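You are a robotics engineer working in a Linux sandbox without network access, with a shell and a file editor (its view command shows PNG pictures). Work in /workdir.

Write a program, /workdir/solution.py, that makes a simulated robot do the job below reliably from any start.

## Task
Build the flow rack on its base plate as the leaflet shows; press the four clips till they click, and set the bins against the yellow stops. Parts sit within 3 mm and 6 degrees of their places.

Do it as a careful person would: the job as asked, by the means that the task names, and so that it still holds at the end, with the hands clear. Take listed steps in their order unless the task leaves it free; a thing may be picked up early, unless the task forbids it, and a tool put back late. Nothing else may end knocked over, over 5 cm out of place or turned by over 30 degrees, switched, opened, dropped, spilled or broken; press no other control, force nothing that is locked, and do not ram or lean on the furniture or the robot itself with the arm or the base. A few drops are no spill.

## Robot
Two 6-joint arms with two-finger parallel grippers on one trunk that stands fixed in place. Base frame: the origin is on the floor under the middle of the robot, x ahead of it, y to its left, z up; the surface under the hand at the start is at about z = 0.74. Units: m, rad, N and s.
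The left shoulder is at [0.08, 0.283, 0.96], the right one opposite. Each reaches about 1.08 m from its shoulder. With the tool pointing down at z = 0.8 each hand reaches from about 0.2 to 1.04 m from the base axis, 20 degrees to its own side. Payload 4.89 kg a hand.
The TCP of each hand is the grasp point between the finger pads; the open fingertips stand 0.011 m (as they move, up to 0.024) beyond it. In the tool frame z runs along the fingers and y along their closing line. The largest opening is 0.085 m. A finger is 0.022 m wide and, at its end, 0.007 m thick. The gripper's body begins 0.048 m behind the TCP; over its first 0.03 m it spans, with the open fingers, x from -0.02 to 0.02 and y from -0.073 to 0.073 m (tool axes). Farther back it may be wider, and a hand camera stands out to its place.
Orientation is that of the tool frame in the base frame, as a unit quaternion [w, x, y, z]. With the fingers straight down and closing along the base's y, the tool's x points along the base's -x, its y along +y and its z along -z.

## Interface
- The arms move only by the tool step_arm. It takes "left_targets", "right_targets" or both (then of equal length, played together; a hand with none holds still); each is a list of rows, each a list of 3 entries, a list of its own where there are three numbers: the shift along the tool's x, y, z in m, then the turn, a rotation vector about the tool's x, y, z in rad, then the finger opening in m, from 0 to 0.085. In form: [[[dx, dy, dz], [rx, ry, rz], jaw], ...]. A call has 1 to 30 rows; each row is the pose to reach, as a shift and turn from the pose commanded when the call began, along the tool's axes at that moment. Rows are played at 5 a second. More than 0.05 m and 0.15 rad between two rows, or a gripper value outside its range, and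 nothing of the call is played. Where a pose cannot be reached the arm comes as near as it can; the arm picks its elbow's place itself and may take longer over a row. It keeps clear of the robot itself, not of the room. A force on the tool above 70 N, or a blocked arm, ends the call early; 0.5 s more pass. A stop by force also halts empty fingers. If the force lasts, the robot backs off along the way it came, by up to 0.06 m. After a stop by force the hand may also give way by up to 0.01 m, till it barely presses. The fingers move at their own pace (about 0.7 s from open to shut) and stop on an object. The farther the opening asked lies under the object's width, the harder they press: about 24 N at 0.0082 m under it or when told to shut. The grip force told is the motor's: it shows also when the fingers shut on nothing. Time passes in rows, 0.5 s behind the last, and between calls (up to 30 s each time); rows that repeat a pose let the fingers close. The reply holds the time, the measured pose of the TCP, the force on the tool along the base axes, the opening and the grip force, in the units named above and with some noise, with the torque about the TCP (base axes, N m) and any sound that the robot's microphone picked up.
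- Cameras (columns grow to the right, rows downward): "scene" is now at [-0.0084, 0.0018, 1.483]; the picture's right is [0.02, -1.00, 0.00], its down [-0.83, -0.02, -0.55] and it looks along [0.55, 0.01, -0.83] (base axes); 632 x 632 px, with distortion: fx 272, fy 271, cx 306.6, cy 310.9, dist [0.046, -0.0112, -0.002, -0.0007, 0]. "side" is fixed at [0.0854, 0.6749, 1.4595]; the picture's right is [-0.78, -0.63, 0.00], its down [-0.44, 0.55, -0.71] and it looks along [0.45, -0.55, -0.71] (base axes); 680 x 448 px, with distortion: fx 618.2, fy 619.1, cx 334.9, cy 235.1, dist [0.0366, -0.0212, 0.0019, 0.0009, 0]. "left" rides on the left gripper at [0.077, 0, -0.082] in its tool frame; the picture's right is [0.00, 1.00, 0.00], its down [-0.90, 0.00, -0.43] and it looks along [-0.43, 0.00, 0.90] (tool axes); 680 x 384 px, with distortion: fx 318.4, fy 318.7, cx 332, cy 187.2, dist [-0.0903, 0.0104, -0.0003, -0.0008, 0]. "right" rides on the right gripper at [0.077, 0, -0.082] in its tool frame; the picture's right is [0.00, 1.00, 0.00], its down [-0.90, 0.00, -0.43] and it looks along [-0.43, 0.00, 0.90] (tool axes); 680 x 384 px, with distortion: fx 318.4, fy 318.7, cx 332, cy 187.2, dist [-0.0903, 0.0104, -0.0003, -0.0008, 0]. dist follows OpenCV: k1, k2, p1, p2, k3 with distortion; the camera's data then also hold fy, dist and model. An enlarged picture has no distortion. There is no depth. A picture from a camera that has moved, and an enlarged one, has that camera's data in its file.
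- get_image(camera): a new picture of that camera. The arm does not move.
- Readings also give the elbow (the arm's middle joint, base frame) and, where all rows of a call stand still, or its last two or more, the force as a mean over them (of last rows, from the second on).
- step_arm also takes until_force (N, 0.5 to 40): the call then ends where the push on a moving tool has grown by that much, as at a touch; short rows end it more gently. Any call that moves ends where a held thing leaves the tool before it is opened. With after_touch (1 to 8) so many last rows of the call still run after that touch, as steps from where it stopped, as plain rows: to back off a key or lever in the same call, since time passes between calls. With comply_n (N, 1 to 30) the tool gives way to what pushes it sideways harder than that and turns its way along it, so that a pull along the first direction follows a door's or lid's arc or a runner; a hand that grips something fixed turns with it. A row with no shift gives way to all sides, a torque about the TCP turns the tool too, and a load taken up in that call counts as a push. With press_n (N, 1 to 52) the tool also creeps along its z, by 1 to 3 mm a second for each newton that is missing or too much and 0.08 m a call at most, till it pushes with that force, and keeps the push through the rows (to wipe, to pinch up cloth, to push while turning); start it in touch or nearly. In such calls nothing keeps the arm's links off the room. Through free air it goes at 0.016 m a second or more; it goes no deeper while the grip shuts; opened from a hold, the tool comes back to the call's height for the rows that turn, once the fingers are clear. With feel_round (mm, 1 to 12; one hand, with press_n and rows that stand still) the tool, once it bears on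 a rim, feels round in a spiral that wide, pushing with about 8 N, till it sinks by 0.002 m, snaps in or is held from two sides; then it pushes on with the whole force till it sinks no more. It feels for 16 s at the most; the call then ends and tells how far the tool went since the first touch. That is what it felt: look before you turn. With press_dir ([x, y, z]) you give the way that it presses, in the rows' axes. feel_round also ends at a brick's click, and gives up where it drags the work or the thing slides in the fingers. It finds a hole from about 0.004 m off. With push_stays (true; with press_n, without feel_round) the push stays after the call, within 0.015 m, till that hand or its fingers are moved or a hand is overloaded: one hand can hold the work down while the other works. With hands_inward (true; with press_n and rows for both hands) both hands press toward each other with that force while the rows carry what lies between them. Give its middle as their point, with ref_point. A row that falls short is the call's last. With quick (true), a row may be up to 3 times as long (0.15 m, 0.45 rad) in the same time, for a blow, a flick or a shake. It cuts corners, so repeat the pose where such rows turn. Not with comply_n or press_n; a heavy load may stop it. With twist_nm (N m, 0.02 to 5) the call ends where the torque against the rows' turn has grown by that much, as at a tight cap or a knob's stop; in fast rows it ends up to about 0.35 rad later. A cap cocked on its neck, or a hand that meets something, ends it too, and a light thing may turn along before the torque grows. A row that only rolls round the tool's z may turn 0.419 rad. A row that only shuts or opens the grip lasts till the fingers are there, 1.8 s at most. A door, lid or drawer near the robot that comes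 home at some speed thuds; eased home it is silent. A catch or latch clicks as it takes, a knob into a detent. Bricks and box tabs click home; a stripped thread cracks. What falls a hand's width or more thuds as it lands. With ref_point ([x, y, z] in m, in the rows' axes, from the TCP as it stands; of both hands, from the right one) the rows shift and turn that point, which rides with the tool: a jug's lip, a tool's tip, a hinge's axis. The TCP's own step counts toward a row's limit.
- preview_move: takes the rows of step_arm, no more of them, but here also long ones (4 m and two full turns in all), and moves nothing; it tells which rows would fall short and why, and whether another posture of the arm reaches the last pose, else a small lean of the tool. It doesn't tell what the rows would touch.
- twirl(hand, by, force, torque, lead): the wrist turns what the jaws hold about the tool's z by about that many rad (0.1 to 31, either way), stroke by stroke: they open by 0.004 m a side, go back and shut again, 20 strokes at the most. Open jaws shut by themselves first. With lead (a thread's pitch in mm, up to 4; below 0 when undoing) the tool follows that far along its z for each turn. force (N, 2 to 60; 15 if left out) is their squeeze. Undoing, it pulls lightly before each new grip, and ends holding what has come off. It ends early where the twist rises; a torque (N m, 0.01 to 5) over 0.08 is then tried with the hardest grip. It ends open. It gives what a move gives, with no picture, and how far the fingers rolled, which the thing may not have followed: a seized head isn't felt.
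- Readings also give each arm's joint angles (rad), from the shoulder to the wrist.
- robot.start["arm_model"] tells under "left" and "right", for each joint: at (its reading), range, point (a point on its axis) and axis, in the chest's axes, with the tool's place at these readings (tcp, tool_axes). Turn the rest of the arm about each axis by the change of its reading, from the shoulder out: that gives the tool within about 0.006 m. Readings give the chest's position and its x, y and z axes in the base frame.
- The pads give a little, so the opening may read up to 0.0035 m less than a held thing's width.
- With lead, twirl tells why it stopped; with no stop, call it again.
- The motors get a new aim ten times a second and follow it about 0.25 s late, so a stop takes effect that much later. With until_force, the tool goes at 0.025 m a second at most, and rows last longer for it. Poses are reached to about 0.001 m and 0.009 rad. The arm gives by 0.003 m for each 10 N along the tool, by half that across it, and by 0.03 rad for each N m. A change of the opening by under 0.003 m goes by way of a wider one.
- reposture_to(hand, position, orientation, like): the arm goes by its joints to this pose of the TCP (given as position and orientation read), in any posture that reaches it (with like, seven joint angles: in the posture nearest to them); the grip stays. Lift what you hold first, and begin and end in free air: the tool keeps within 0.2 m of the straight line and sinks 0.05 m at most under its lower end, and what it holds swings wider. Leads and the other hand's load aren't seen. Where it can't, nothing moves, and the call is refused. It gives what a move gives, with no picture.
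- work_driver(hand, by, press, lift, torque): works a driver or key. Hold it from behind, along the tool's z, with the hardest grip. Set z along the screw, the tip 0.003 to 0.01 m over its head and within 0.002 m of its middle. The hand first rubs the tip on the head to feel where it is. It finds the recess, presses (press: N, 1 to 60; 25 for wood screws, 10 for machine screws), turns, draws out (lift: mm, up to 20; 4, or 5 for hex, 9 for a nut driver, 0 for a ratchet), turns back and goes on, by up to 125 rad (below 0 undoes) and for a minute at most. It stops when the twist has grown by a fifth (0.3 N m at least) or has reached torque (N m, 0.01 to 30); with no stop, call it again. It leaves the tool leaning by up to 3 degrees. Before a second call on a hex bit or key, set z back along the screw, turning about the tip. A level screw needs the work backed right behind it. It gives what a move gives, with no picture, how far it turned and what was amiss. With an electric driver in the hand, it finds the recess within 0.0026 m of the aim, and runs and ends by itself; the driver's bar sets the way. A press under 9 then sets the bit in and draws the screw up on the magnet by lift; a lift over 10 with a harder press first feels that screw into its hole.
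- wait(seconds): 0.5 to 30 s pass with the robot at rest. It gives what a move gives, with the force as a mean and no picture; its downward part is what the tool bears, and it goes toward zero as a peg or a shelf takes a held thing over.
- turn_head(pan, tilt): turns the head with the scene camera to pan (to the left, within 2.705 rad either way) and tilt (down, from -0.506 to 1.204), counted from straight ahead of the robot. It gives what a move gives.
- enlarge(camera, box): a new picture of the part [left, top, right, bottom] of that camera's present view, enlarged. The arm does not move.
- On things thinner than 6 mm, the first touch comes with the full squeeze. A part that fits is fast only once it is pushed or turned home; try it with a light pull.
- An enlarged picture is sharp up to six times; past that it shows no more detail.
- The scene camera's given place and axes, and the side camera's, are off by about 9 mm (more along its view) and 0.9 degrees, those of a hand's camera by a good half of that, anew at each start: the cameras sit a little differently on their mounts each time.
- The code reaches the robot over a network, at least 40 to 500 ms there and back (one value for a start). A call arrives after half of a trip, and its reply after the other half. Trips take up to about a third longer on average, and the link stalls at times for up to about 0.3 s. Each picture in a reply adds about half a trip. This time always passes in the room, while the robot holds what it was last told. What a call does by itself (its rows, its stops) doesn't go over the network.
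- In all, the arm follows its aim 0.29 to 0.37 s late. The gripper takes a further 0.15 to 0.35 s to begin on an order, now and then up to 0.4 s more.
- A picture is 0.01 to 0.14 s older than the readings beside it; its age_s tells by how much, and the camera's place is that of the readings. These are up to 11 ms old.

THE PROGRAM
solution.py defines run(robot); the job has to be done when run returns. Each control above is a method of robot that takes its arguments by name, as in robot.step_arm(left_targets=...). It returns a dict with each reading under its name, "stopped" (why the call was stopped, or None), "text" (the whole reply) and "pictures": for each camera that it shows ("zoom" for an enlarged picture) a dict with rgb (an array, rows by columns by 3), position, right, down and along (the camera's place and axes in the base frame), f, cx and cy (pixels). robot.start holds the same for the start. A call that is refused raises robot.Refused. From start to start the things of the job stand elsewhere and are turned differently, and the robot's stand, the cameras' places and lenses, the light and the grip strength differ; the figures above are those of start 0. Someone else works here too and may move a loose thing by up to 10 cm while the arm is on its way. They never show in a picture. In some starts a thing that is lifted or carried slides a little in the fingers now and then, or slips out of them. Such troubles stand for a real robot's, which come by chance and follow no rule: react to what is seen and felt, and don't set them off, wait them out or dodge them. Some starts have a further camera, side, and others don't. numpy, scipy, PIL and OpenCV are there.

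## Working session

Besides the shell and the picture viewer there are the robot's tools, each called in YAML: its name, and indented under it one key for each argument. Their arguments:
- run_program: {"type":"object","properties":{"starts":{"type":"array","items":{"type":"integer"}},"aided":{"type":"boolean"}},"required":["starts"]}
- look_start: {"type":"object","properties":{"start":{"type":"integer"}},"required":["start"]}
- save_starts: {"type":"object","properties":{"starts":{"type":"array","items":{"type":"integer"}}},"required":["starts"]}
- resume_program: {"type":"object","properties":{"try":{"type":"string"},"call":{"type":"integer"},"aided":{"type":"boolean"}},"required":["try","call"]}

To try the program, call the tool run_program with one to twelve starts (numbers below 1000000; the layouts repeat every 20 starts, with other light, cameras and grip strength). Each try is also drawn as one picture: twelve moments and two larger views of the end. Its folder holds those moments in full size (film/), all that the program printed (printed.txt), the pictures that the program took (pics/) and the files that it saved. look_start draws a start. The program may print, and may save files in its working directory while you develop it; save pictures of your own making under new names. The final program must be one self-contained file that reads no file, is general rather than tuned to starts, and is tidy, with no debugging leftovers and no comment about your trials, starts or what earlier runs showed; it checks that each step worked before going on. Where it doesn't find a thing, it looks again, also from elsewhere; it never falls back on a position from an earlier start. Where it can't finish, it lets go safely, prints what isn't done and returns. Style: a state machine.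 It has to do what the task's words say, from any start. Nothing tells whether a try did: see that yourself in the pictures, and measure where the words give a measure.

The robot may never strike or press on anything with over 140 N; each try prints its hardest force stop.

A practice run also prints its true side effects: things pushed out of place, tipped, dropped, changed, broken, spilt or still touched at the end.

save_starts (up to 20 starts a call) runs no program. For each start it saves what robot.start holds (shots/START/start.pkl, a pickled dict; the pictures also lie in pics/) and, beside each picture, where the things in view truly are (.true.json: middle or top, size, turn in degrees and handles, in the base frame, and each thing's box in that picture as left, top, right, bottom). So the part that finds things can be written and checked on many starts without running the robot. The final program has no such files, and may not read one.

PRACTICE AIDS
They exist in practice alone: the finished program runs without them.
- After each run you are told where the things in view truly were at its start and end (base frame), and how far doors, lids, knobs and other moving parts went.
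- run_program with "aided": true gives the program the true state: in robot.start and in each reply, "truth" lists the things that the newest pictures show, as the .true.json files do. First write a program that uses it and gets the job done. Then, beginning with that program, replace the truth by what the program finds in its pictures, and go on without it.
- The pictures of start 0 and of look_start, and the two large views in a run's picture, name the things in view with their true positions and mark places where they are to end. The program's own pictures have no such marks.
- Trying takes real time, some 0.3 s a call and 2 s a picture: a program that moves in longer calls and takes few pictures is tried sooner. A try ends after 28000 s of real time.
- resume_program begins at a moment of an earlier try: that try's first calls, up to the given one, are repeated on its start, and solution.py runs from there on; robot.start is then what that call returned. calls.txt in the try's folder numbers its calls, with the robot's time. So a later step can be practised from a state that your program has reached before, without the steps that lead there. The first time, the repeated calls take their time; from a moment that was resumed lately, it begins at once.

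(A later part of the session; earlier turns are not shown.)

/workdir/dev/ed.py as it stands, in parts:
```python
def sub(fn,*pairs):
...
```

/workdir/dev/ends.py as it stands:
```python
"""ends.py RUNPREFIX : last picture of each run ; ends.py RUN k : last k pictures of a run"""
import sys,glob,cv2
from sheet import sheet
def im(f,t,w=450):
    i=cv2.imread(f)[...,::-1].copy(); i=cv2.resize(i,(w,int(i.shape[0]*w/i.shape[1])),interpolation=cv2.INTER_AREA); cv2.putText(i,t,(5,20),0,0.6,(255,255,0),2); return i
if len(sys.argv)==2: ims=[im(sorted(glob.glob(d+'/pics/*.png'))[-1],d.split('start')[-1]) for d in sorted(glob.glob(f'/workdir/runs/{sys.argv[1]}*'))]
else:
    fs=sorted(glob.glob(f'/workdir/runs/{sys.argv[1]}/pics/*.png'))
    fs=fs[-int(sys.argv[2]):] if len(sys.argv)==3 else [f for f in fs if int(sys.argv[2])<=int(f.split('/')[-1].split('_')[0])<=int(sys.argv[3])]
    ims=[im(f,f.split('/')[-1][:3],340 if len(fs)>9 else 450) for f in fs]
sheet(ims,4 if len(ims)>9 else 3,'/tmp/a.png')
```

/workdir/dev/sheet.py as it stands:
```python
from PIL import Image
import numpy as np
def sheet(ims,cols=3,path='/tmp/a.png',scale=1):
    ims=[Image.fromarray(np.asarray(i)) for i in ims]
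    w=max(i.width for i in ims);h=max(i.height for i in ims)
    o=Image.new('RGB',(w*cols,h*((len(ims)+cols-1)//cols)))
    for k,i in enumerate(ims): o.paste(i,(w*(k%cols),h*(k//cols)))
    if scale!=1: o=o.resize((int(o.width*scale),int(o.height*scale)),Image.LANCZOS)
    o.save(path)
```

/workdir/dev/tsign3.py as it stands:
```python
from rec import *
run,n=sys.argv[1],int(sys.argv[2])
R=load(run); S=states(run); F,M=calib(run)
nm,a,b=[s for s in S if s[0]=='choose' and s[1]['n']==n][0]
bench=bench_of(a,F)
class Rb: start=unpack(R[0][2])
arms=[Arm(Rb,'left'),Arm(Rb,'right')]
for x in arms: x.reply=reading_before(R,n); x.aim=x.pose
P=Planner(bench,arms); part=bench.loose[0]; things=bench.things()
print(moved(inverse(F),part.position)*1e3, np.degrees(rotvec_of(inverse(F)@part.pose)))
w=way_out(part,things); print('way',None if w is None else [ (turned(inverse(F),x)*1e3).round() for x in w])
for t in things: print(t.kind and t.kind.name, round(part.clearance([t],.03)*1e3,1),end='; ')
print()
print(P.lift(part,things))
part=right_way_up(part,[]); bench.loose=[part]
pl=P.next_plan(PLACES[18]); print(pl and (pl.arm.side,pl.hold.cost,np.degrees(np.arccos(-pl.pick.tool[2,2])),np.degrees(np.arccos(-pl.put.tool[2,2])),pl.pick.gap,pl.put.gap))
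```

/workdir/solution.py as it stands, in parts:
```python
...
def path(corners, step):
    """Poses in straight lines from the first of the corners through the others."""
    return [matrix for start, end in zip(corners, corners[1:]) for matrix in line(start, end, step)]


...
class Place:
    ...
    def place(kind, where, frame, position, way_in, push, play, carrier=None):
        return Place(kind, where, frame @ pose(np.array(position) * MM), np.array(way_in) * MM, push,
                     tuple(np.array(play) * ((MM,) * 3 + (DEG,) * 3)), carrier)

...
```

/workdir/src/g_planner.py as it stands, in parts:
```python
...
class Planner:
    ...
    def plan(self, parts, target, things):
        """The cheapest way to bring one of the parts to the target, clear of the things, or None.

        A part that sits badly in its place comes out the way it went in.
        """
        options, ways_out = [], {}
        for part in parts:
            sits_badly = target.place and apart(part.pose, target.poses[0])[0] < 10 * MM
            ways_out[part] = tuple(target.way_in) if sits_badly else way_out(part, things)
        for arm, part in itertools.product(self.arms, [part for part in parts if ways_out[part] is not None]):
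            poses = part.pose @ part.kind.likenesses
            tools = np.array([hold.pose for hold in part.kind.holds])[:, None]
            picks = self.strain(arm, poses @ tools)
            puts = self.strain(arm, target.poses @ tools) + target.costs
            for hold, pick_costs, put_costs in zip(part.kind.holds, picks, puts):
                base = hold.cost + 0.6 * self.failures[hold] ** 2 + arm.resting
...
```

```bash
cd /workdir/dev && export OMP_NUM_THREADS=1; cat > /tmp/e.py <<'EOF'
import sys; sys.path.insert(0,'/workdir/dev')
from ed import sub
sub('g_planner.py',
'''        A part that sits badly in its place comes out the way it went in.
''','''        A part that sits loosely and badly in its place comes out the way it went in.
''',
'sits_badly = target.place and apart','sits_badly = target.place and not target.place.tight and apart')
EOF
python3 /tmp/e.py; python3 tsign3.py 031_start140 453 | tail -1; grep -n "TOLERANCE" ../src/[a-h]*.py; timeout 500 python3 fake.py 3 2>&1 | tail -3 | cut -c1-200; cd .. && ./build.sh && awk 'length>120' solution.py | wc -l; python3 -m pyflakes solution.py 2>&1 | head; sed -n 1,32p solution.py
```

```text
('left', 1.5, np.float64(24.768518660976326), np.float64(29.999999999999993), np.float64(0.006), np.float64(0.006))
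../src/f_bench.py:8:TOLERANCE = np.array([2.25 * MM, 5.3 * DEG])
../src/f_bench.py:257:        return part.score > DOUBTFUL and length(deviation(part, self.frame @ place.pose) / TOLERANCE) < 1
../src/h_job.py:407:        if abs(short) > TOLERANCE[0] and not arm.clicked:
END None sign 19 385.6 12 deep 0.243
2250 solution.py
0
python3.13: No module named pyflakes
"""Builds the flow rack on its base plate, in the leaflet's order.

Every part has a small solid model. The models are fitted to the edges in the cameras' pictures to
find the parts, to see how they sit in the fingers and to check them once they are placed. The same
models keep the hands clear of everything else. A state machine (class Job) runs the work.

Lengths are in metres unless multiplied by MM. A pose is a 4 x 4 matrix. The rack's frame has its
origin on the table between the four sockets, x toward the tall posts and z up.
"""
import itertools
from collections import Counter
from contextlib import suppress
from dataclasses import dataclass, replace
from enum import Enum, auto
from functools import cached_property, lru_cache

import cv2
import numpy as np
from scipy.ndimage import maximum_filter1d
from scipy.optimize import least_squares
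from scipy.spatial import ConvexHull
from scipy.spatial.transform import Rotation

MM = 0.001
DEG = np.pi / 180
X, Y, Z = np.eye(3)


# ---------------------------------------------------------------------------------------- geometry

def pose(position=(0, 0, 0), rotvec=(0, 0, 0)):
    matrix = np.eye(4)
```

run_program:
  starts: [200,201,202,203,204,205,206,207]

```text
start 200: the program ran to its end; ended at 1034 s after 450 calls; force stops 0; side effects: none; picture: runs/034_start200/film.png
truly, at the start (base frame, m): long cream post middle [0.382, -0.1, 0.787], turned -172.0 degrees; black pipe saddle middle [0.314, 0.142, 0.762], turned -69.0 degrees; long cream post middle [0.348, -0.227, 0.787], turned -42.0 degrees; black pipe saddle middle [0.303, -0.019, 0.762], turned -150.0 degrees; short blue post middle [0.38, 0.188, 0.775], turned -172.0 degrees; black pipe saddle middle [0.315, 0.242, 0.762], turned -165.0 degrees; short blue post middle [0.381, -0.03, 0.775], turned -91.0 degrees; black pipe saddle middle [0.307, -0.121, 0.762], turned -66.0 degrees; grey pipe rail middle [0.56, 0.124, 0.762], turned 125.0 degrees; grey pipe rail middle [0.536, -0.1, 0.76], turned 0.0 degrees; white glide track middle [0.539, 0.292, 0.759], turned -94.0 degrees; small red bin middle [0.396, 0.288, 0.761], turned 1.0 degrees; white glide track middle [0.667, -0.184, 0.759], turned 100.0 degrees; small yellow bin middle [0.431, -0.21, 0.761], turned -120.0 degrees; green sign middle [0.306, 0.06, 0.766], turned -90.0 degrees; steel pipe clip middle [0.401, 0.123, 0.753], turned -87.0 degrees
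truly, at the end (base frame, m): long cream post middle [0.611, 0.145, 0.795], turned -143.0 degrees; black pipe saddle middle [0.611, 0.145, 0.845], turned -90.0 degrees; long cream post middle [0.611, -0.025, 0.795], turned -25.0 degrees; black pipe saddle middle [0.482, 0.145, 0.82], turned 90.0 degrees; short blue post middle [0.481, -0.025, 0.783], turned 160.0 degrees; black pipe saddle middle [0.482, -0.025, 0.82], turned 90.0 degrees; short blue post middle [0.481, 0.145, 0.783], turned -86.0 degrees; black pipe saddle middle [0.611, -0.025, 0.845], turned -90.0 degrees; grey pipe rail middle [0.611, 0.06, 0.861], turned 90.0 degrees; grey pipe rail middle [0.482, 0.06, 0.836], turned 90.0 degrees; white glide track middle [0.543, 0.024, 0.862], turned -90.0 degrees; small red bin middle [0.488, 0.097, 0.876], turned -90.0 degrees; white glide track middle [0.543, 0.096, 0.862], turned -90.0 degrees; small yellow bin middle [0.488, 0.025, 0.876], turned -90.0 degrees; green sign middle [0.44, 0.06, 0.771], turned 90.0 degrees; steel pipe clip middle [0.482, -0.025, 0.841], turned 90.0 degrees
The flow rack is built.

start 201: the program ran to its end; ended at 1174 s after 466 calls; force stops 0; side effects: none; picture: runs/034_start201/film.png
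truly, at the start (base frame, m): long cream post middle [0.66, 0.144, 0.787], turned -78.0 degrees; black pipe saddle middle [0.666, -0.049, 0.762], turned -95.0 degrees; long cream post middle [0.918, -0.199, 0.787], turned -117.0 degrees; black pipe saddle middle [0.714, -0.175, 0.762], turned 9.0 degrees; short blue post middle [0.398, 0.105, 0.775], turned -10.0 degrees; black pipe saddle middle [0.478, 0.024, 0.762], turned -91.0 degrees; short blue post middle [0.575, 0.119, 0.775], turned 34.0 degrees; black pipe saddle middle [0.734, -0.093, 0.762], turned 105.0 degrees; grey pipe rail middle [0.768, 0.089, 0.762], turned 65.0 degrees; grey pipe rail middle [0.874, -0.045, 0.76], turned 45.0 degrees; white glide track middle [0.601, 0.262, 0.759], turned -43.0 degrees; small red bin middle [0.5, 0.152, 0.761], turned 36.0 degrees; white glide track middle [0.928, -0.097, 0.759], turned -42.0 degrees; small yellow bin middle [0.836, -0.231, 0.761], turned 139.0 degrees; green sign middle [0.598, -0.095, 0.766], turned -45.0 degrees; steel pipe clip middle [0.555, -0.017, 0.753], turned 134.0 degrees
truly, at the end (base frame, m): long cream post middle [0.754, 0.181, 0.795], turned -80.0 degrees; black pipe saddle middle [0.754, 0.181, 0.845], turned -45.0 degrees; long cream post middle [0.874, 0.061, 0.795], turned -129.0 degrees; black pipe saddle middle [0.662, 0.089, 0.82], turned -45.0 degrees; short blue post middle [0.782, -0.031, 0.783], turned -43.0 degrees; black pipe saddle middle [0.874, 0.061, 0.845], turned 135.0 degrees; short blue post middle [0.662, 0.089, 0.783], turned 15.0 degrees; black pipe saddle middle [0.782, -0.031, 0.82], turned -45.0 degrees; grey pipe rail middle [0.814, 0.121, 0.861], turned -45.0 degrees; grey pipe rail middle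 [0.723, 0.029, 0.836], turned 135.0 degrees; white glide track middle [0.741, 0.099, 0.862], turned -45.0 degrees; small red bin middle [0.702, 0.059, 0.876], turned -45.0 degrees; white glide track middle [0.792, 0.047, 0.862], turned -45.0 degrees; small yellow bin middle [0.753, 0.009, 0.876], turned -45.0 degrees; green sign middle [0.693, 0.0, 0.771], turned 135.0 degrees; steel pipe clip middle [0.874, 0.061, 0.866], turned -45.0 degrees
saddle (back left), grasp: the fingers closed to 30 mm
track (left): not seen in its place
The flow rack is built.

start 202: the program ran to its end; ended at 1119 s after 451 calls; force stops 0; side effects: none; picture: runs/034_start202/film.png
truly, at the start (base frame, m): long cream post middle [0.5, -0.119, 0.787], turned 31.0 degrees; black pipe saddle middle [0.519, 0.036, 0.762], turned 119.0 degrees; long cream post middle [0.403, 0.012, 0.787], turned 44.0 degrees; black pipe saddle middle [0.594, -0.175, 0.762], turned -56.0 degrees; short blue post middle [0.481, 0.076, 0.775], turned -55.0 degrees; black pipe saddle middle [0.344, 0.086, 0.762], turned -43.0 degrees; short blue post middle [0.595, -0.082, 0.775], turned -28.0 degrees; black pipe saddle middle [0.639, -0.223, 0.762], turned 106.0 degrees; grey pipe rail middle [0.542, 0.216, 0.76], turned 45.0 degrees; grey pipe rail middle [0.716, 0.071, 0.762], turned 107.0 degrees; white glide track middle [0.512, 0.309, 0.759], turned -37.0 degrees; small red bin middle [0.389, 0.169, 0.761], turned 42.0 degrees; white glide track middle [0.877, -0.057, 0.759], turned -33.0 degrees; small yellow bin middle [0.691, -0.137, 0.761], turned 75.0 degrees; green sign middle [0.492, -0.059, 0.766], turned -45.0 degrees; steel pipe clip middle [0.483, -0.003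, 0.753], turned -135.0 degrees
truly, at the end (base frame, m): long cream post middle [0.768, 0.096, 0.795], turned 59.0 degrees; black pipe saddle middle [0.556, 0.124, 0.82], turned 135.0 degrees; long cream post middle [0.648, 0.217, 0.795], turned 84.0 degrees; black pipe saddle middle [0.768, 0.096, 0.845], turned -45.0 degrees; short blue post middle [0.676, 0.004, 0.783], turned -61.0 degrees; black pipe saddle middle [0.648, 0.216, 0.845], turned -45.0 degrees; short blue post middle [0.556, 0.124, 0.783], turned -12.0 degrees; black pipe saddle middle [0.676, 0.004, 0.82], turned 135.0 degrees; grey pipe rail middle [0.617, 0.064, 0.836], turned 135.0 degrees; grey pipe rail middle [0.708, 0.156, 0.861], turned 135.0 degrees; white glide track middle [0.634, 0.133, 0.862], turned -45.0 degrees; small red bin middle [0.595, 0.094, 0.876], turned -45.0 degrees; white glide track middle [0.685, 0.082, 0.862], turned -45.0 degrees; small yellow bin middle [0.646, 0.044, 0.876], turned -45.0 degrees; green sign middle [0.587, 0.035, 0.771], turned 135.0 degrees; steel pipe clip middle [0.556, 0.124, 0.841], turned 135.0 degrees
saddle (back right), grasp: the fingers closed to 30 mm
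yellow bin (right), carry: stopped in row 16 (right hand): the held thing left the tool; the commanded pose is now the measured one
The flow rack is built.

start 203: the program ran to its end; ended at 829 s after 379 calls; force stops 0; side effects: none; picture: runs/034_start203/film.png
truly, at the start (base frame, m): long cream post middle [0.474, -0.004, 0.787], turned -90.0 degrees; black pipe saddle middle [0.427, -0.135, 0.762], turned -43.0 degrees; long cream post middle [0.57, -0.134, 0.787], turned 168.0 degrees; black pipe saddle middle [0.534, -0.288, 0.762], turned 114.0 degrees; short blue post middle [0.481, -0.089, 0.775], turned 116.0 degrees; black pipe saddle middle [0.371, -0.085, 0.762], turned -164.0 degrees; short blue post middle [0.435, -0.202, 0.775], turned 140.0 degrees; black pipe saddle middle [0.663, -0.289, 0.762], turned -8.0 degrees; grey pipe rail middle [0.684, -0.018, 0.762], turned 138.0 degrees; grey pipe rail middle [0.768, -0.151, 0.76], turned 45.0 degrees; white glide track middle [0.504, 0.148, 0.759], turned -51.0 degrees; small red bin middle [0.395, 0.047, 0.761], turned 50.0 degrees; white glide track middle [0.907, -0.13, 0.759], turned -43.0 degrees; small yellow bin middle [0.796, -0.268, 0.761], turned 41.0 degrees; green sign middle [0.492, -0.201, 0.766], turned -45.0 degrees; steel pipe clip middle [0.603, -0.243, 0.753], turned 146.0 degrees
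truly, at the end (base frame, m): long cream post middle [0.768, -0.045, 0.795], turned -110.0 degrees; black pipe saddle middle [0.556, -0.017, 0.82], turned -45.0 degrees; long cream post middle [0.648, 0.075, 0.795], turned -171.0 degrees; black pipe saddle middle [0.676, -0.137, 0.82], turned 135.0 degrees; short blue post middle [0.676, -0.137, 0.783], turned 95.0 degrees; black pipe saddle middle [0.768, -0.045, 0.845], turned 135.0 degrees; short blue post middle [0.556, -0.017, 0.783], turned 153.0 degrees; black pipe saddle middle [0.648, 0.075, 0.845], turned -45.0 degrees; grey pipe rail middle [0.708, 0.015, 0.861], turned 135.0 degrees; grey pipe rail middle [0.617, -0.077, 0.836], turned 135.0 degrees; white glide track middle [0.635, -0.007, 0.862], turned -45.0 degrees; small red bin middle [0.595, -0.046, 0.876], turned -45.0 degrees; white glide track middle [0.685, -0.058, 0.862], turned -45.0 degrees; small yellow bin middle [0.646, -0.097, 0.876], turned -45.0 degrees; green sign middle [0.587, -0.106, 0.771], turned 135.0 degrees; steel pipe clip middle [0.768, -0.045, 0.866], turned 135.0 degrees
The flow rack is built.

start 204: the program ran to its end; ended at 834 s after 399 calls; force stops 0; side effects: none; picture: runs/034_start204/film.png
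truly, at the start (base frame, m): long cream post middle [0.628, -0.224, 0.787], turned -85.0 degrees; black pipe saddle middle [0.443, -0.047, 0.762], turned -36.0 degrees; long cream post middle [0.673, -0.424, 0.787], turned 108.0 degrees; black pipe saddle middle [0.546, -0.275, 0.762], turned -19.0 degrees; short blue post middle [0.503, -0.075, 0.775], turned -179.0 degrees; black pipe saddle middle [0.411, -0.103, 0.762], turned -41.0 degrees; short blue post middle [0.817, -0.311, 0.775], turned -73.0 degrees; black pipe saddle middle [0.601, -0.308, 0.762], turned -39.0 degrees; grey pipe rail middle [0.542, 0.075, 0.76], turned 45.0 degrees; grey pipe rail middle [0.768, -0.151, 0.76], turned 45.0 degrees; white glide track middle [0.525, 0.162, 0.759], turned -39.0 degrees; small red bin middle [0.386, 0.015, 0.761], turned 51.0 degrees; white glide track middle [0.892, -0.173, 0.759], turned 121.0 degrees; small yellow bin middle [0.736, -0.321, 0.761], turned 55.0 degrees; green sign middle [0.492, -0.201, 0.766], turned -45.0 degrees; steel pipe clip middle [0.531, -0.13, 0.753], turned -37.0 degrees
truly, at the end (base frame, m): long cream post middle [0.648, 0.075, 0.795], turned -66.0 degrees; black pipe saddle middle [0.556, -0.017, 0.82], turned -45.0 degrees; long cream post middle [0.768, -0.045, 0.795], turned 137.0 degrees; black pipe saddle middle [0.648, 0.075, 0.845], turned -45.0 degrees; short blue post middle [0.556, -0.017, 0.783], turned -170.0 degrees; black pipe saddle middle [0.676, -0.137, 0.82], turned -45.0 degrees; short blue post middle [0.676, -0.137, 0.783], turned -62.0 degrees; black pipe saddle middle [0.768, -0.046, 0.845], turned -45.0 degrees; grey pipe rail middle [0.617, -0.077, 0.836], turned 135.0 degrees; grey pipe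 rail middle [0.707, 0.015, 0.861], turned 135.0 degrees; white glide track middle [0.633, -0.007, 0.862], turned -45.0 degrees; small red bin middle [0.594, -0.047, 0.876], turned -45.0 degrees; white glide track middle [0.685, -0.059, 0.862], turned -45.0 degrees; small yellow bin middle [0.645, -0.098, 0.876], turned -45.0 degrees; green sign middle [0.586, -0.106, 0.771], turned 135.0 degrees; steel pipe clip middle [0.676, -0.137, 0.841], turned -45.0 degrees
sign (front slot): the sign is not seen where it was
The flow rack is built.

start 205: the program ran to its end; ended at 965 s after 420 calls; force stops 0; side effects: none; picture: runs/034_start205/film.png
truly, at the start (base frame, m): long cream post middle [0.331, -0.19, 0.787], turned 97.0 degrees; black pipe saddle middle [0.263, -0.242, 0.762], turned -4.0 degrees; long cream post middle [0.323, -0.531, 0.787], turned -89.0 degrees; black pipe saddle middle [0.233, -0.421, 0.762], turned -11.0 degrees; short blue post middle [0.358, -0.249, 0.775], turned -28.0 degrees; black pipe saddle middle [0.264, -0.182, 0.762], turned -79.0 degrees; short blue post middle [0.356, -0.444, 0.775], turned -92.0 degrees; black pipe saddle middle [0.255, -0.519, 0.762], turned -62.0 degrees; grey pipe rail middle [0.478, -0.257, 0.762], turned -56.0 degrees; grey pipe rail middle [0.486, -0.5, 0.76], turned 0.0 degrees; white glide track middle [0.504, -0.1, 0.759], turned 83.0 degrees; small red bin middle [0.349, -0.096, 0.761], turned -6.0 degrees; white glide track middle [0.489, -0.575, 0.759], turned -89.0 degrees; small yellow bin middle [0.331, -0.62, 0.761], turned 0.0 degrees; green sign middle [0.256, -0.34, 0.766], turned -90.0 degrees; steel pipe clip middle [0.315, -0.308, 0.753], turned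 -78.0 degrees
truly, at the end (base frame, m): long cream post middle [0.561, -0.255, 0.795], turned 83.0 degrees; black pipe saddle middle [0.561, -0.425, 0.845], turned -90.0 degrees; long cream post middle [0.561, -0.425, 0.795], turned -55.0 degrees; black pipe saddle middle [0.432, -0.425, 0.82], turned -90.0 degrees; short blue post middle [0.431, -0.255, 0.783], turned -24.0 degrees; black pipe saddle middle [0.561, -0.255, 0.845], turned -90.0 degrees; short blue post middle [0.431, -0.425, 0.783], turned -70.0 degrees; black pipe saddle middle [0.431, -0.255, 0.82], turned 90.0 degrees; grey pipe rail middle [0.432, -0.34, 0.836], turned 90.0 degrees; grey pipe rail middle [0.562, -0.341, 0.861], turned 90.0 degrees; white glide track middle [0.494, -0.377, 0.862], turned -90.0 degrees; small red bin middle [0.438, -0.304, 0.876], turned -90.0 degrees; white glide track middle [0.494, -0.305, 0.862], turned -90.0 degrees; small yellow bin middle [0.439, -0.377, 0.876], turned -90.0 degrees; green sign middle [0.391, -0.34, 0.771], turned 90.0 degrees; steel pipe clip middle [0.561, -0.425, 0.866], turned -90.0 degrees
saddle (back left), grasp: the fingers closed to 31 mm
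sign (front slot): stopped 9 mm above its place
The flow rack is built.

start 206: the program ran to its end; ended at 842 s after 392 calls; force stops 0; side effects: none; picture: runs/034_start206/film.png
truly, at the start (base frame, m): long cream post middle [0.49, -0.041, 0.787], turned 31.0 degrees; black pipe saddle middle [0.464, 0.058, 0.762], turned -25.0 degrees; long cream post middle [0.735, -0.044, 0.787], turned -90.0 degrees; black pipe saddle middle [0.665, -0.026, 0.762], turned -55.0 degrees; short blue post middle [0.518, 0.099, 0.775], turned 47.0 degrees; black pipe saddle middle [0.406, 0.085, 0.762], turned -48.0 degrees; short blue post middle [0.645, -0.155, 0.775], turned 150.0 degrees; black pipe saddle middle [0.745, -0.12, 0.762], turned 34.0 degrees; grey pipe rail middle [0.577, 0.252, 0.76], turned 45.0 degrees; grey pipe rail middle [0.7, 0.119, 0.762], turned -52.0 degrees; white glide track middle [0.511, 0.327, 0.759], turned -47.0 degrees; small red bin middle [0.447, 0.163, 0.761], turned 50.0 degrees; white glide track middle [0.862, -0.047, 0.759], turned -64.0 degrees; small yellow bin middle [0.767, -0.197, 0.761], turned -31.0 degrees; green sign middle [0.527, -0.024, 0.766], turned -45.0 degrees; steel pipe clip middle [0.544, 0.034, 0.753], turned -108.0 degrees
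truly, at the end (base frame, m): long cream post middle [0.683, 0.252, 0.795], turned 67.0 degrees; black pipe saddle middle [0.683, 0.251, 0.845], turned -45.0 degrees; long cream post middle [0.803, 0.131, 0.795], turned -80.0 degrees; black pipe saddle middle [0.591, 0.16, 0.82], turned -45.0 degrees; short blue post middle [0.591, 0.16, 0.783], turned 44.0 degrees; black pipe saddle middle [0.803, 0.131, 0.845], turned -45.0 degrees; short blue post middle [0.711, 0.039, 0.783], turned 169.0 degrees; black pipe saddle middle [0.712, 0.039, 0.82], turned 135.0 degrees; grey pipe rail middle [0.652, 0.099, 0.836], turned 135.0 degrees; grey pipe rail middle [0.743, 0.191, 0.861], turned -45.0 degrees; white glide track middle [0.669, 0.169, 0.862], turned -45.0 degrees; small red bin middle [0.63, 0.129, 0.876], turned -45.0 degrees; white glide track middle [0.72, 0.118, 0.862], turned -45.0 degrees; small yellow bin middle [0.68, 0.079, 0.876], turned -45.0 degrees; green sign middle [0.622, 0.071, 0.771], turned 135.0 degrees; steel pipe clip middle [0.591, 0.16, 0.841], turned -45.0 degrees
The flow rack is built.

start 207: the program ran to its end; ended at 1001 s after 442 calls; force stops 0; side effects: none; picture: runs/034_start207/film.png
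truly, at the start (base frame, m): long cream post middle [0.474, 0.17, 0.787], turned -41.0 degrees; black pipe saddle middle [0.443, 0.027, 0.762], turned -10.0 degrees; long cream post middle [0.693, -0.077, 0.787], turned -106.0 degrees; black pipe saddle middle [0.574, -0.1, 0.762], turned -172.0 degrees; short blue post middle [0.628, -0.066, 0.775], turned -143.0 degrees; black pipe saddle middle [0.416, 0.093, 0.762], turned -60.0 degrees; short blue post middle [0.486, -0.037, 0.775], turned 75.0 degrees; black pipe saddle middle [0.647, -0.139, 0.762], turned -169.0 degrees; grey pipe rail middle [0.671, 0.202, 0.762], turned 136.0 degrees; grey pipe rail middle [0.803, 0.025, 0.76], turned 45.0 degrees; white glide track middle [0.501, 0.304, 0.759], turned -51.0 degrees; small red bin middle [0.392, 0.2, 0.761], turned 56.0 degrees; white glide track middle [0.874, -0.046, 0.759], turned 121.0 degrees; small yellow bin middle [0.786, -0.164, 0.761], turned 35.0 degrees; green sign middle [0.527, -0.024, 0.766], turned -45.0 degrees; steel pipe clip middle [0.501, 0.072, 0.753], turned -61.0 degrees
truly, at the end (base frame, m): long cream post middle [0.683, 0.252, 0.795], turned -26.0 degrees; black pipe saddle middle [0.683, 0.251, 0.845], turned -45.0 degrees; long cream post middle [0.803, 0.131, 0.795], turned -96.0 degrees; black pipe saddle middle [0.592, 0.16, 0.82], turned 135.0 degrees; short blue post middle [0.591, 0.16, 0.783], turned -127.0 degrees; black pipe saddle middle [0.803, 0.131, 0.845], turned -45.0 degrees; short blue post middle [0.712, 0.04, 0.783], turned 62.0 degrees; black pipe saddle middle [0.712, 0.04, 0.82], turned 135.0 degrees; grey pipe rail middle [0.744, 0.19, 0.861], turned -45.0 degrees; grey pipe rail middle [0.652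, 0.1, 0.836], turned 135.0 degrees; white glide track middle [0.67, 0.169, 0.862], turned -45.0 degrees; small red bin middle [0.63, 0.13, 0.876], turned -45.0 degrees; white glide track middle [0.721, 0.118, 0.862], turned -45.0 degrees; small yellow bin middle [0.681, 0.079, 0.876], turned -45.0 degrees; green sign middle [0.623, 0.07, 0.771], turned 135.0 degrees; steel pipe clip middle [0.803, 0.131, 0.866], turned -45.0 degrees
clip (back left), grasp: the fingers closed to 30 mm
sign (front slot): not seen in its place
The flow rack is built.
```

```bash
cd /workdir/dev; python3 ends.py 034; ls /workdir; cat post.py | head -60; cat chk.py
```

```text
build.sh
dev
pics
runs
shots
solution.py
src
start0
"""post.py RUNS: measures the last parts again from a clean run's saved pictures (rack frame, mm / deg)"""
from lib import *
import json,sys
def measure(run):
    fs=sorted(glob.glob(f'/workdir/runs/{run}/pics/*zoom.png'),key=lambda f:int(f.split('/')[-1].split('_')[0]))
    def view(f):
        p=json.load(open(f[:-3]+'json')); p['rgb']=cv2.imread(f)[...,::-1].copy(); told=camera_pose_of(p)
        return View(p,told,[gripper(told@inverse(CAMERA),OPEN,False)])
    V=[view(f) for f in fs[:10]]
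    close=V[1]; plate=max((fit_plate(close,f,np.arange(4)*np.pi/2) for f in spot_plate(V[0],.74)[:1]),key=lambda t:t.score).standing_on(.74)
    class A: mount=np.eye(4)
    arms=[A(),A()]; S=[]
    for k,v in enumerate(V[2:10]):
        plate=fit_plate(v,plate,[0] if S else np.arange(4)*np.pi/2); S.append((arms[k//4],v,plate.pose))
    plate=calibrated(plate,S,(1.5,2,1,.7)); b=Bench(plate); F=plate.pose
    for p in PLACES: b.placed[p]=Thing(p.kind.shape,F@p.pose,p.kind)
    def mounted(v):
        def sc(a):
            v.pose=v.told_pose@a.mount
            return sum(explained(t,[v],b.things(without=t)) for t in [plate]+[b.placed[p] for p in PLACES[4:8]+PLACES[10:14]])
        v.pose=v.told_pose@max(arms,key=sc).mount; return v
    last=[mounted(view(f)) for f in fs[-3:]]; out=[]
    for p in PLACES[8:]:
        t=b.measured(p,last[:1] if p.kind is SIGN else last[1:]); cov=coverage(t,last,b.things(without=b.placed[p])); b.placed[p]=t
        q=moved(inverse(F),t.position)*1e3; d=deviation(t,F@p.pose)
        out.append(f"{p.kind.name[:4]} "+(f"{q[0]:.1f},{q[1]:.1f} lean {np.degrees(d[1]):.1f}" if p.kind is SIGN else f"{q[0]:.1f},{q[1]:.1f}" if p.carrier else f"{q[1]:.1f}")+'?'*int(t.score<SURE))
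    print(run,' | '.join(out))
for r in sys.argv[1:]: measure(r)
"""stdin lines: start, sign's start yaw, 4 posts xy, 2 rails xy, track xy, red xy, track xy, yellow xy, sign xy (mm)"""
import sys,numpy as np
W=[[(65,0),(-65,0)]]*2+[[(-2.64,36.1),(-2.64,-36.1)],[(-58.3,36.1)],[(-2.64,36.1),(-2.64,-36.1)],[(-58.3,-36.1)],[(-106,0)]]
for l in sys.stdin:
    v=[float(x) for x in l.split()]; a=np.radians(v[1]+90); p=np.array(v[2:]).reshape(-1,2)
    q=(p[4:]-p[:4].mean(0))@np.array([[np.cos(a),-np.sin(a)],[np.sin(a),np.cos(a)]])
    e=[np.linalg.norm(np.array(w)-x,axis=1).min() for w,x in zip(W,q)]
    print(int(v[0]),'rails %.1f %.1f  track %.1f red %.1f track %.1f yellow %.1f sign %.1f'%tuple(e))
```

View /tmp/a.png

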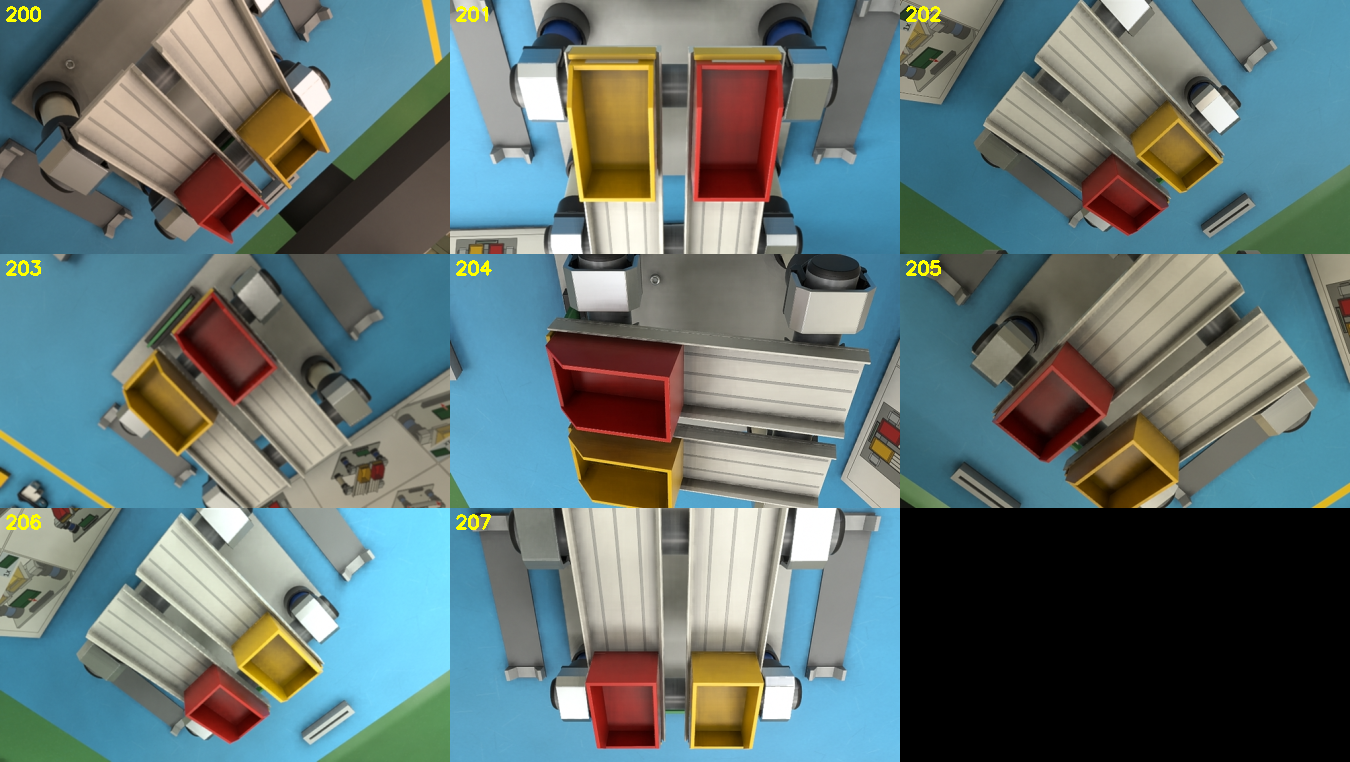

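```bash
cd /workdir/dev; for s in 200 201 202 203 204 205 206 207; do (OMP_NUM_THREADS=1 python3 post.py 034_start$s 2>&1 | tail -1) & done; wait; ls /workdir/runs/034_start200; cat /workdir/runs/034_start200/printed.txt
```

```text
034_start200 rail 0.6 | rail 0.3? | clip 85.0 | clip -85.7 | clip 85.4 | clip -84.6 | trac 36.4? | trac -35.4 | yell -58.0,-34.4 | red  -58.1,37.3 | sign -110.3,-2.8 lean 22.6?
034_start206 rail -0.4 | rail -0.7 | clip 84.5 | clip -85.5 | clip 85.0 | clip -85.5 | trac 36.1 | trac -35.8 | yell -58.9,-35.0 | red  -59.0,35.1 | sign -105.7,0.4 lean 0.1
034_start201 rail 0.2? | rail 0.2? | clip 85.2 | clip -83.9 | clip 85.5 | clip -81.8 | trac 36.5 | trac -35.5 | yell -57.8,-35.2 | red  -56.7,36.6 | sign -105.5,0.9 lean 0.9
034_start202 rail -0.2 | rail -1.9 | clip 84.6 | clip -86.3 | clip 84.3 | clip -85.7 | trac 35.4 | trac -36.6 | yell -57.5,-36.3 | red  -58.5,35.3 | sign -105.9,0.3 lean 0.2
034_start205 rail -3.8? | rail -0.1? | clip 78.9? | clip -85.5 | clip 85.6 | clip -85.7 | trac 35.9? | trac -36.5 | yell -57.7,-37.4 | red  -58.0,36.2 | sign -105.6,-0.4 lean 1.5
034_start204 rail -1.1? | rail -1.7? | clip 83.3 | clip -85.0 | clip 83.3 | clip -84.5 | trac 35.9 | trac -36.1 | yell -59.7,-35.0 | red  -59.4,34.9 | sign -106.0,-0.5 lean 3.8
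034_start203 rail -0.1? | rail -0.5? | clip 84.9 | clip -86.2 | clip 85.0 | clip -86.2 | trac 35.6 | trac -36.5 | yell -57.3,-36.6 | red  -56.8,36.5 | sign -105.4,0.0 lean 0.3
034_start207 rail -1.7 | rail -0.7 | clip 84.8 | clip -85.6 | clip 84.8 | clip -85.4 | trac 36.3 | trac -36.4 | yell -58.7,-35.7 | red  -58.6,36.4 | sign -106.1,0.5 lean 1.1
calls.txt
film
film.png
pics
printed.txt
solution.py
The flow rack is built.
```

```bash
cd /workdir/runs; ls 034_start200/pics/*zoom.png | sort -t/ -k3 -n | tail -8; ls 034_start200/film; ls 034_start205/pics/*zoom.png | sort -t/ -k3 -n | tail -8; python3 - <<'E'
import glob,cv2,numpy as np
rows=[]
for r in ('034_start200','034_start205'):
    fs=sorted(glob.glob(f'/workdir/runs/{r}/pics/*zoom.png'),key=lambda f:int(f.split('/')[-1].split('_')[0]))[-3:]
    rows.append(np.hstack([cv2.resize(cv2.imread(f),(660,372)) for f in fs]))
cv2.imwrite('/tmp/b.png',np.vstack(rows))
E
```

```text
034_start200/pics/460_zoom.png
034_start200/pics/466_zoom.png
034_start200/pics/472_zoom.png
034_start200/pics/477_zoom.png
034_start200/pics/485_zoom.png
034_start200/pics/491_zoom.png
034_start200/pics/495_zoom.png
034_start200/pics/500_zoom.png
00_0s.png
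01_40s.png
02_65s.png
03_106s.png
04_178s.png
05_257s.png
06_327s.png
07_454s.png
08_631s.png
09_829s.png
10_921s.png
11_1034s.png
034_start205/pics/424_zoom.png
034_start205/pics/430_zoom.png
034_start205/pics/438_zoom.png
034_start205/pics/446_zoom.png
034_start205/pics/451_zoom.png
034_start205/pics/457_zoom.png
034_start205/pics/465_zoom.png
034_start205/pics/469_zoom.png
```

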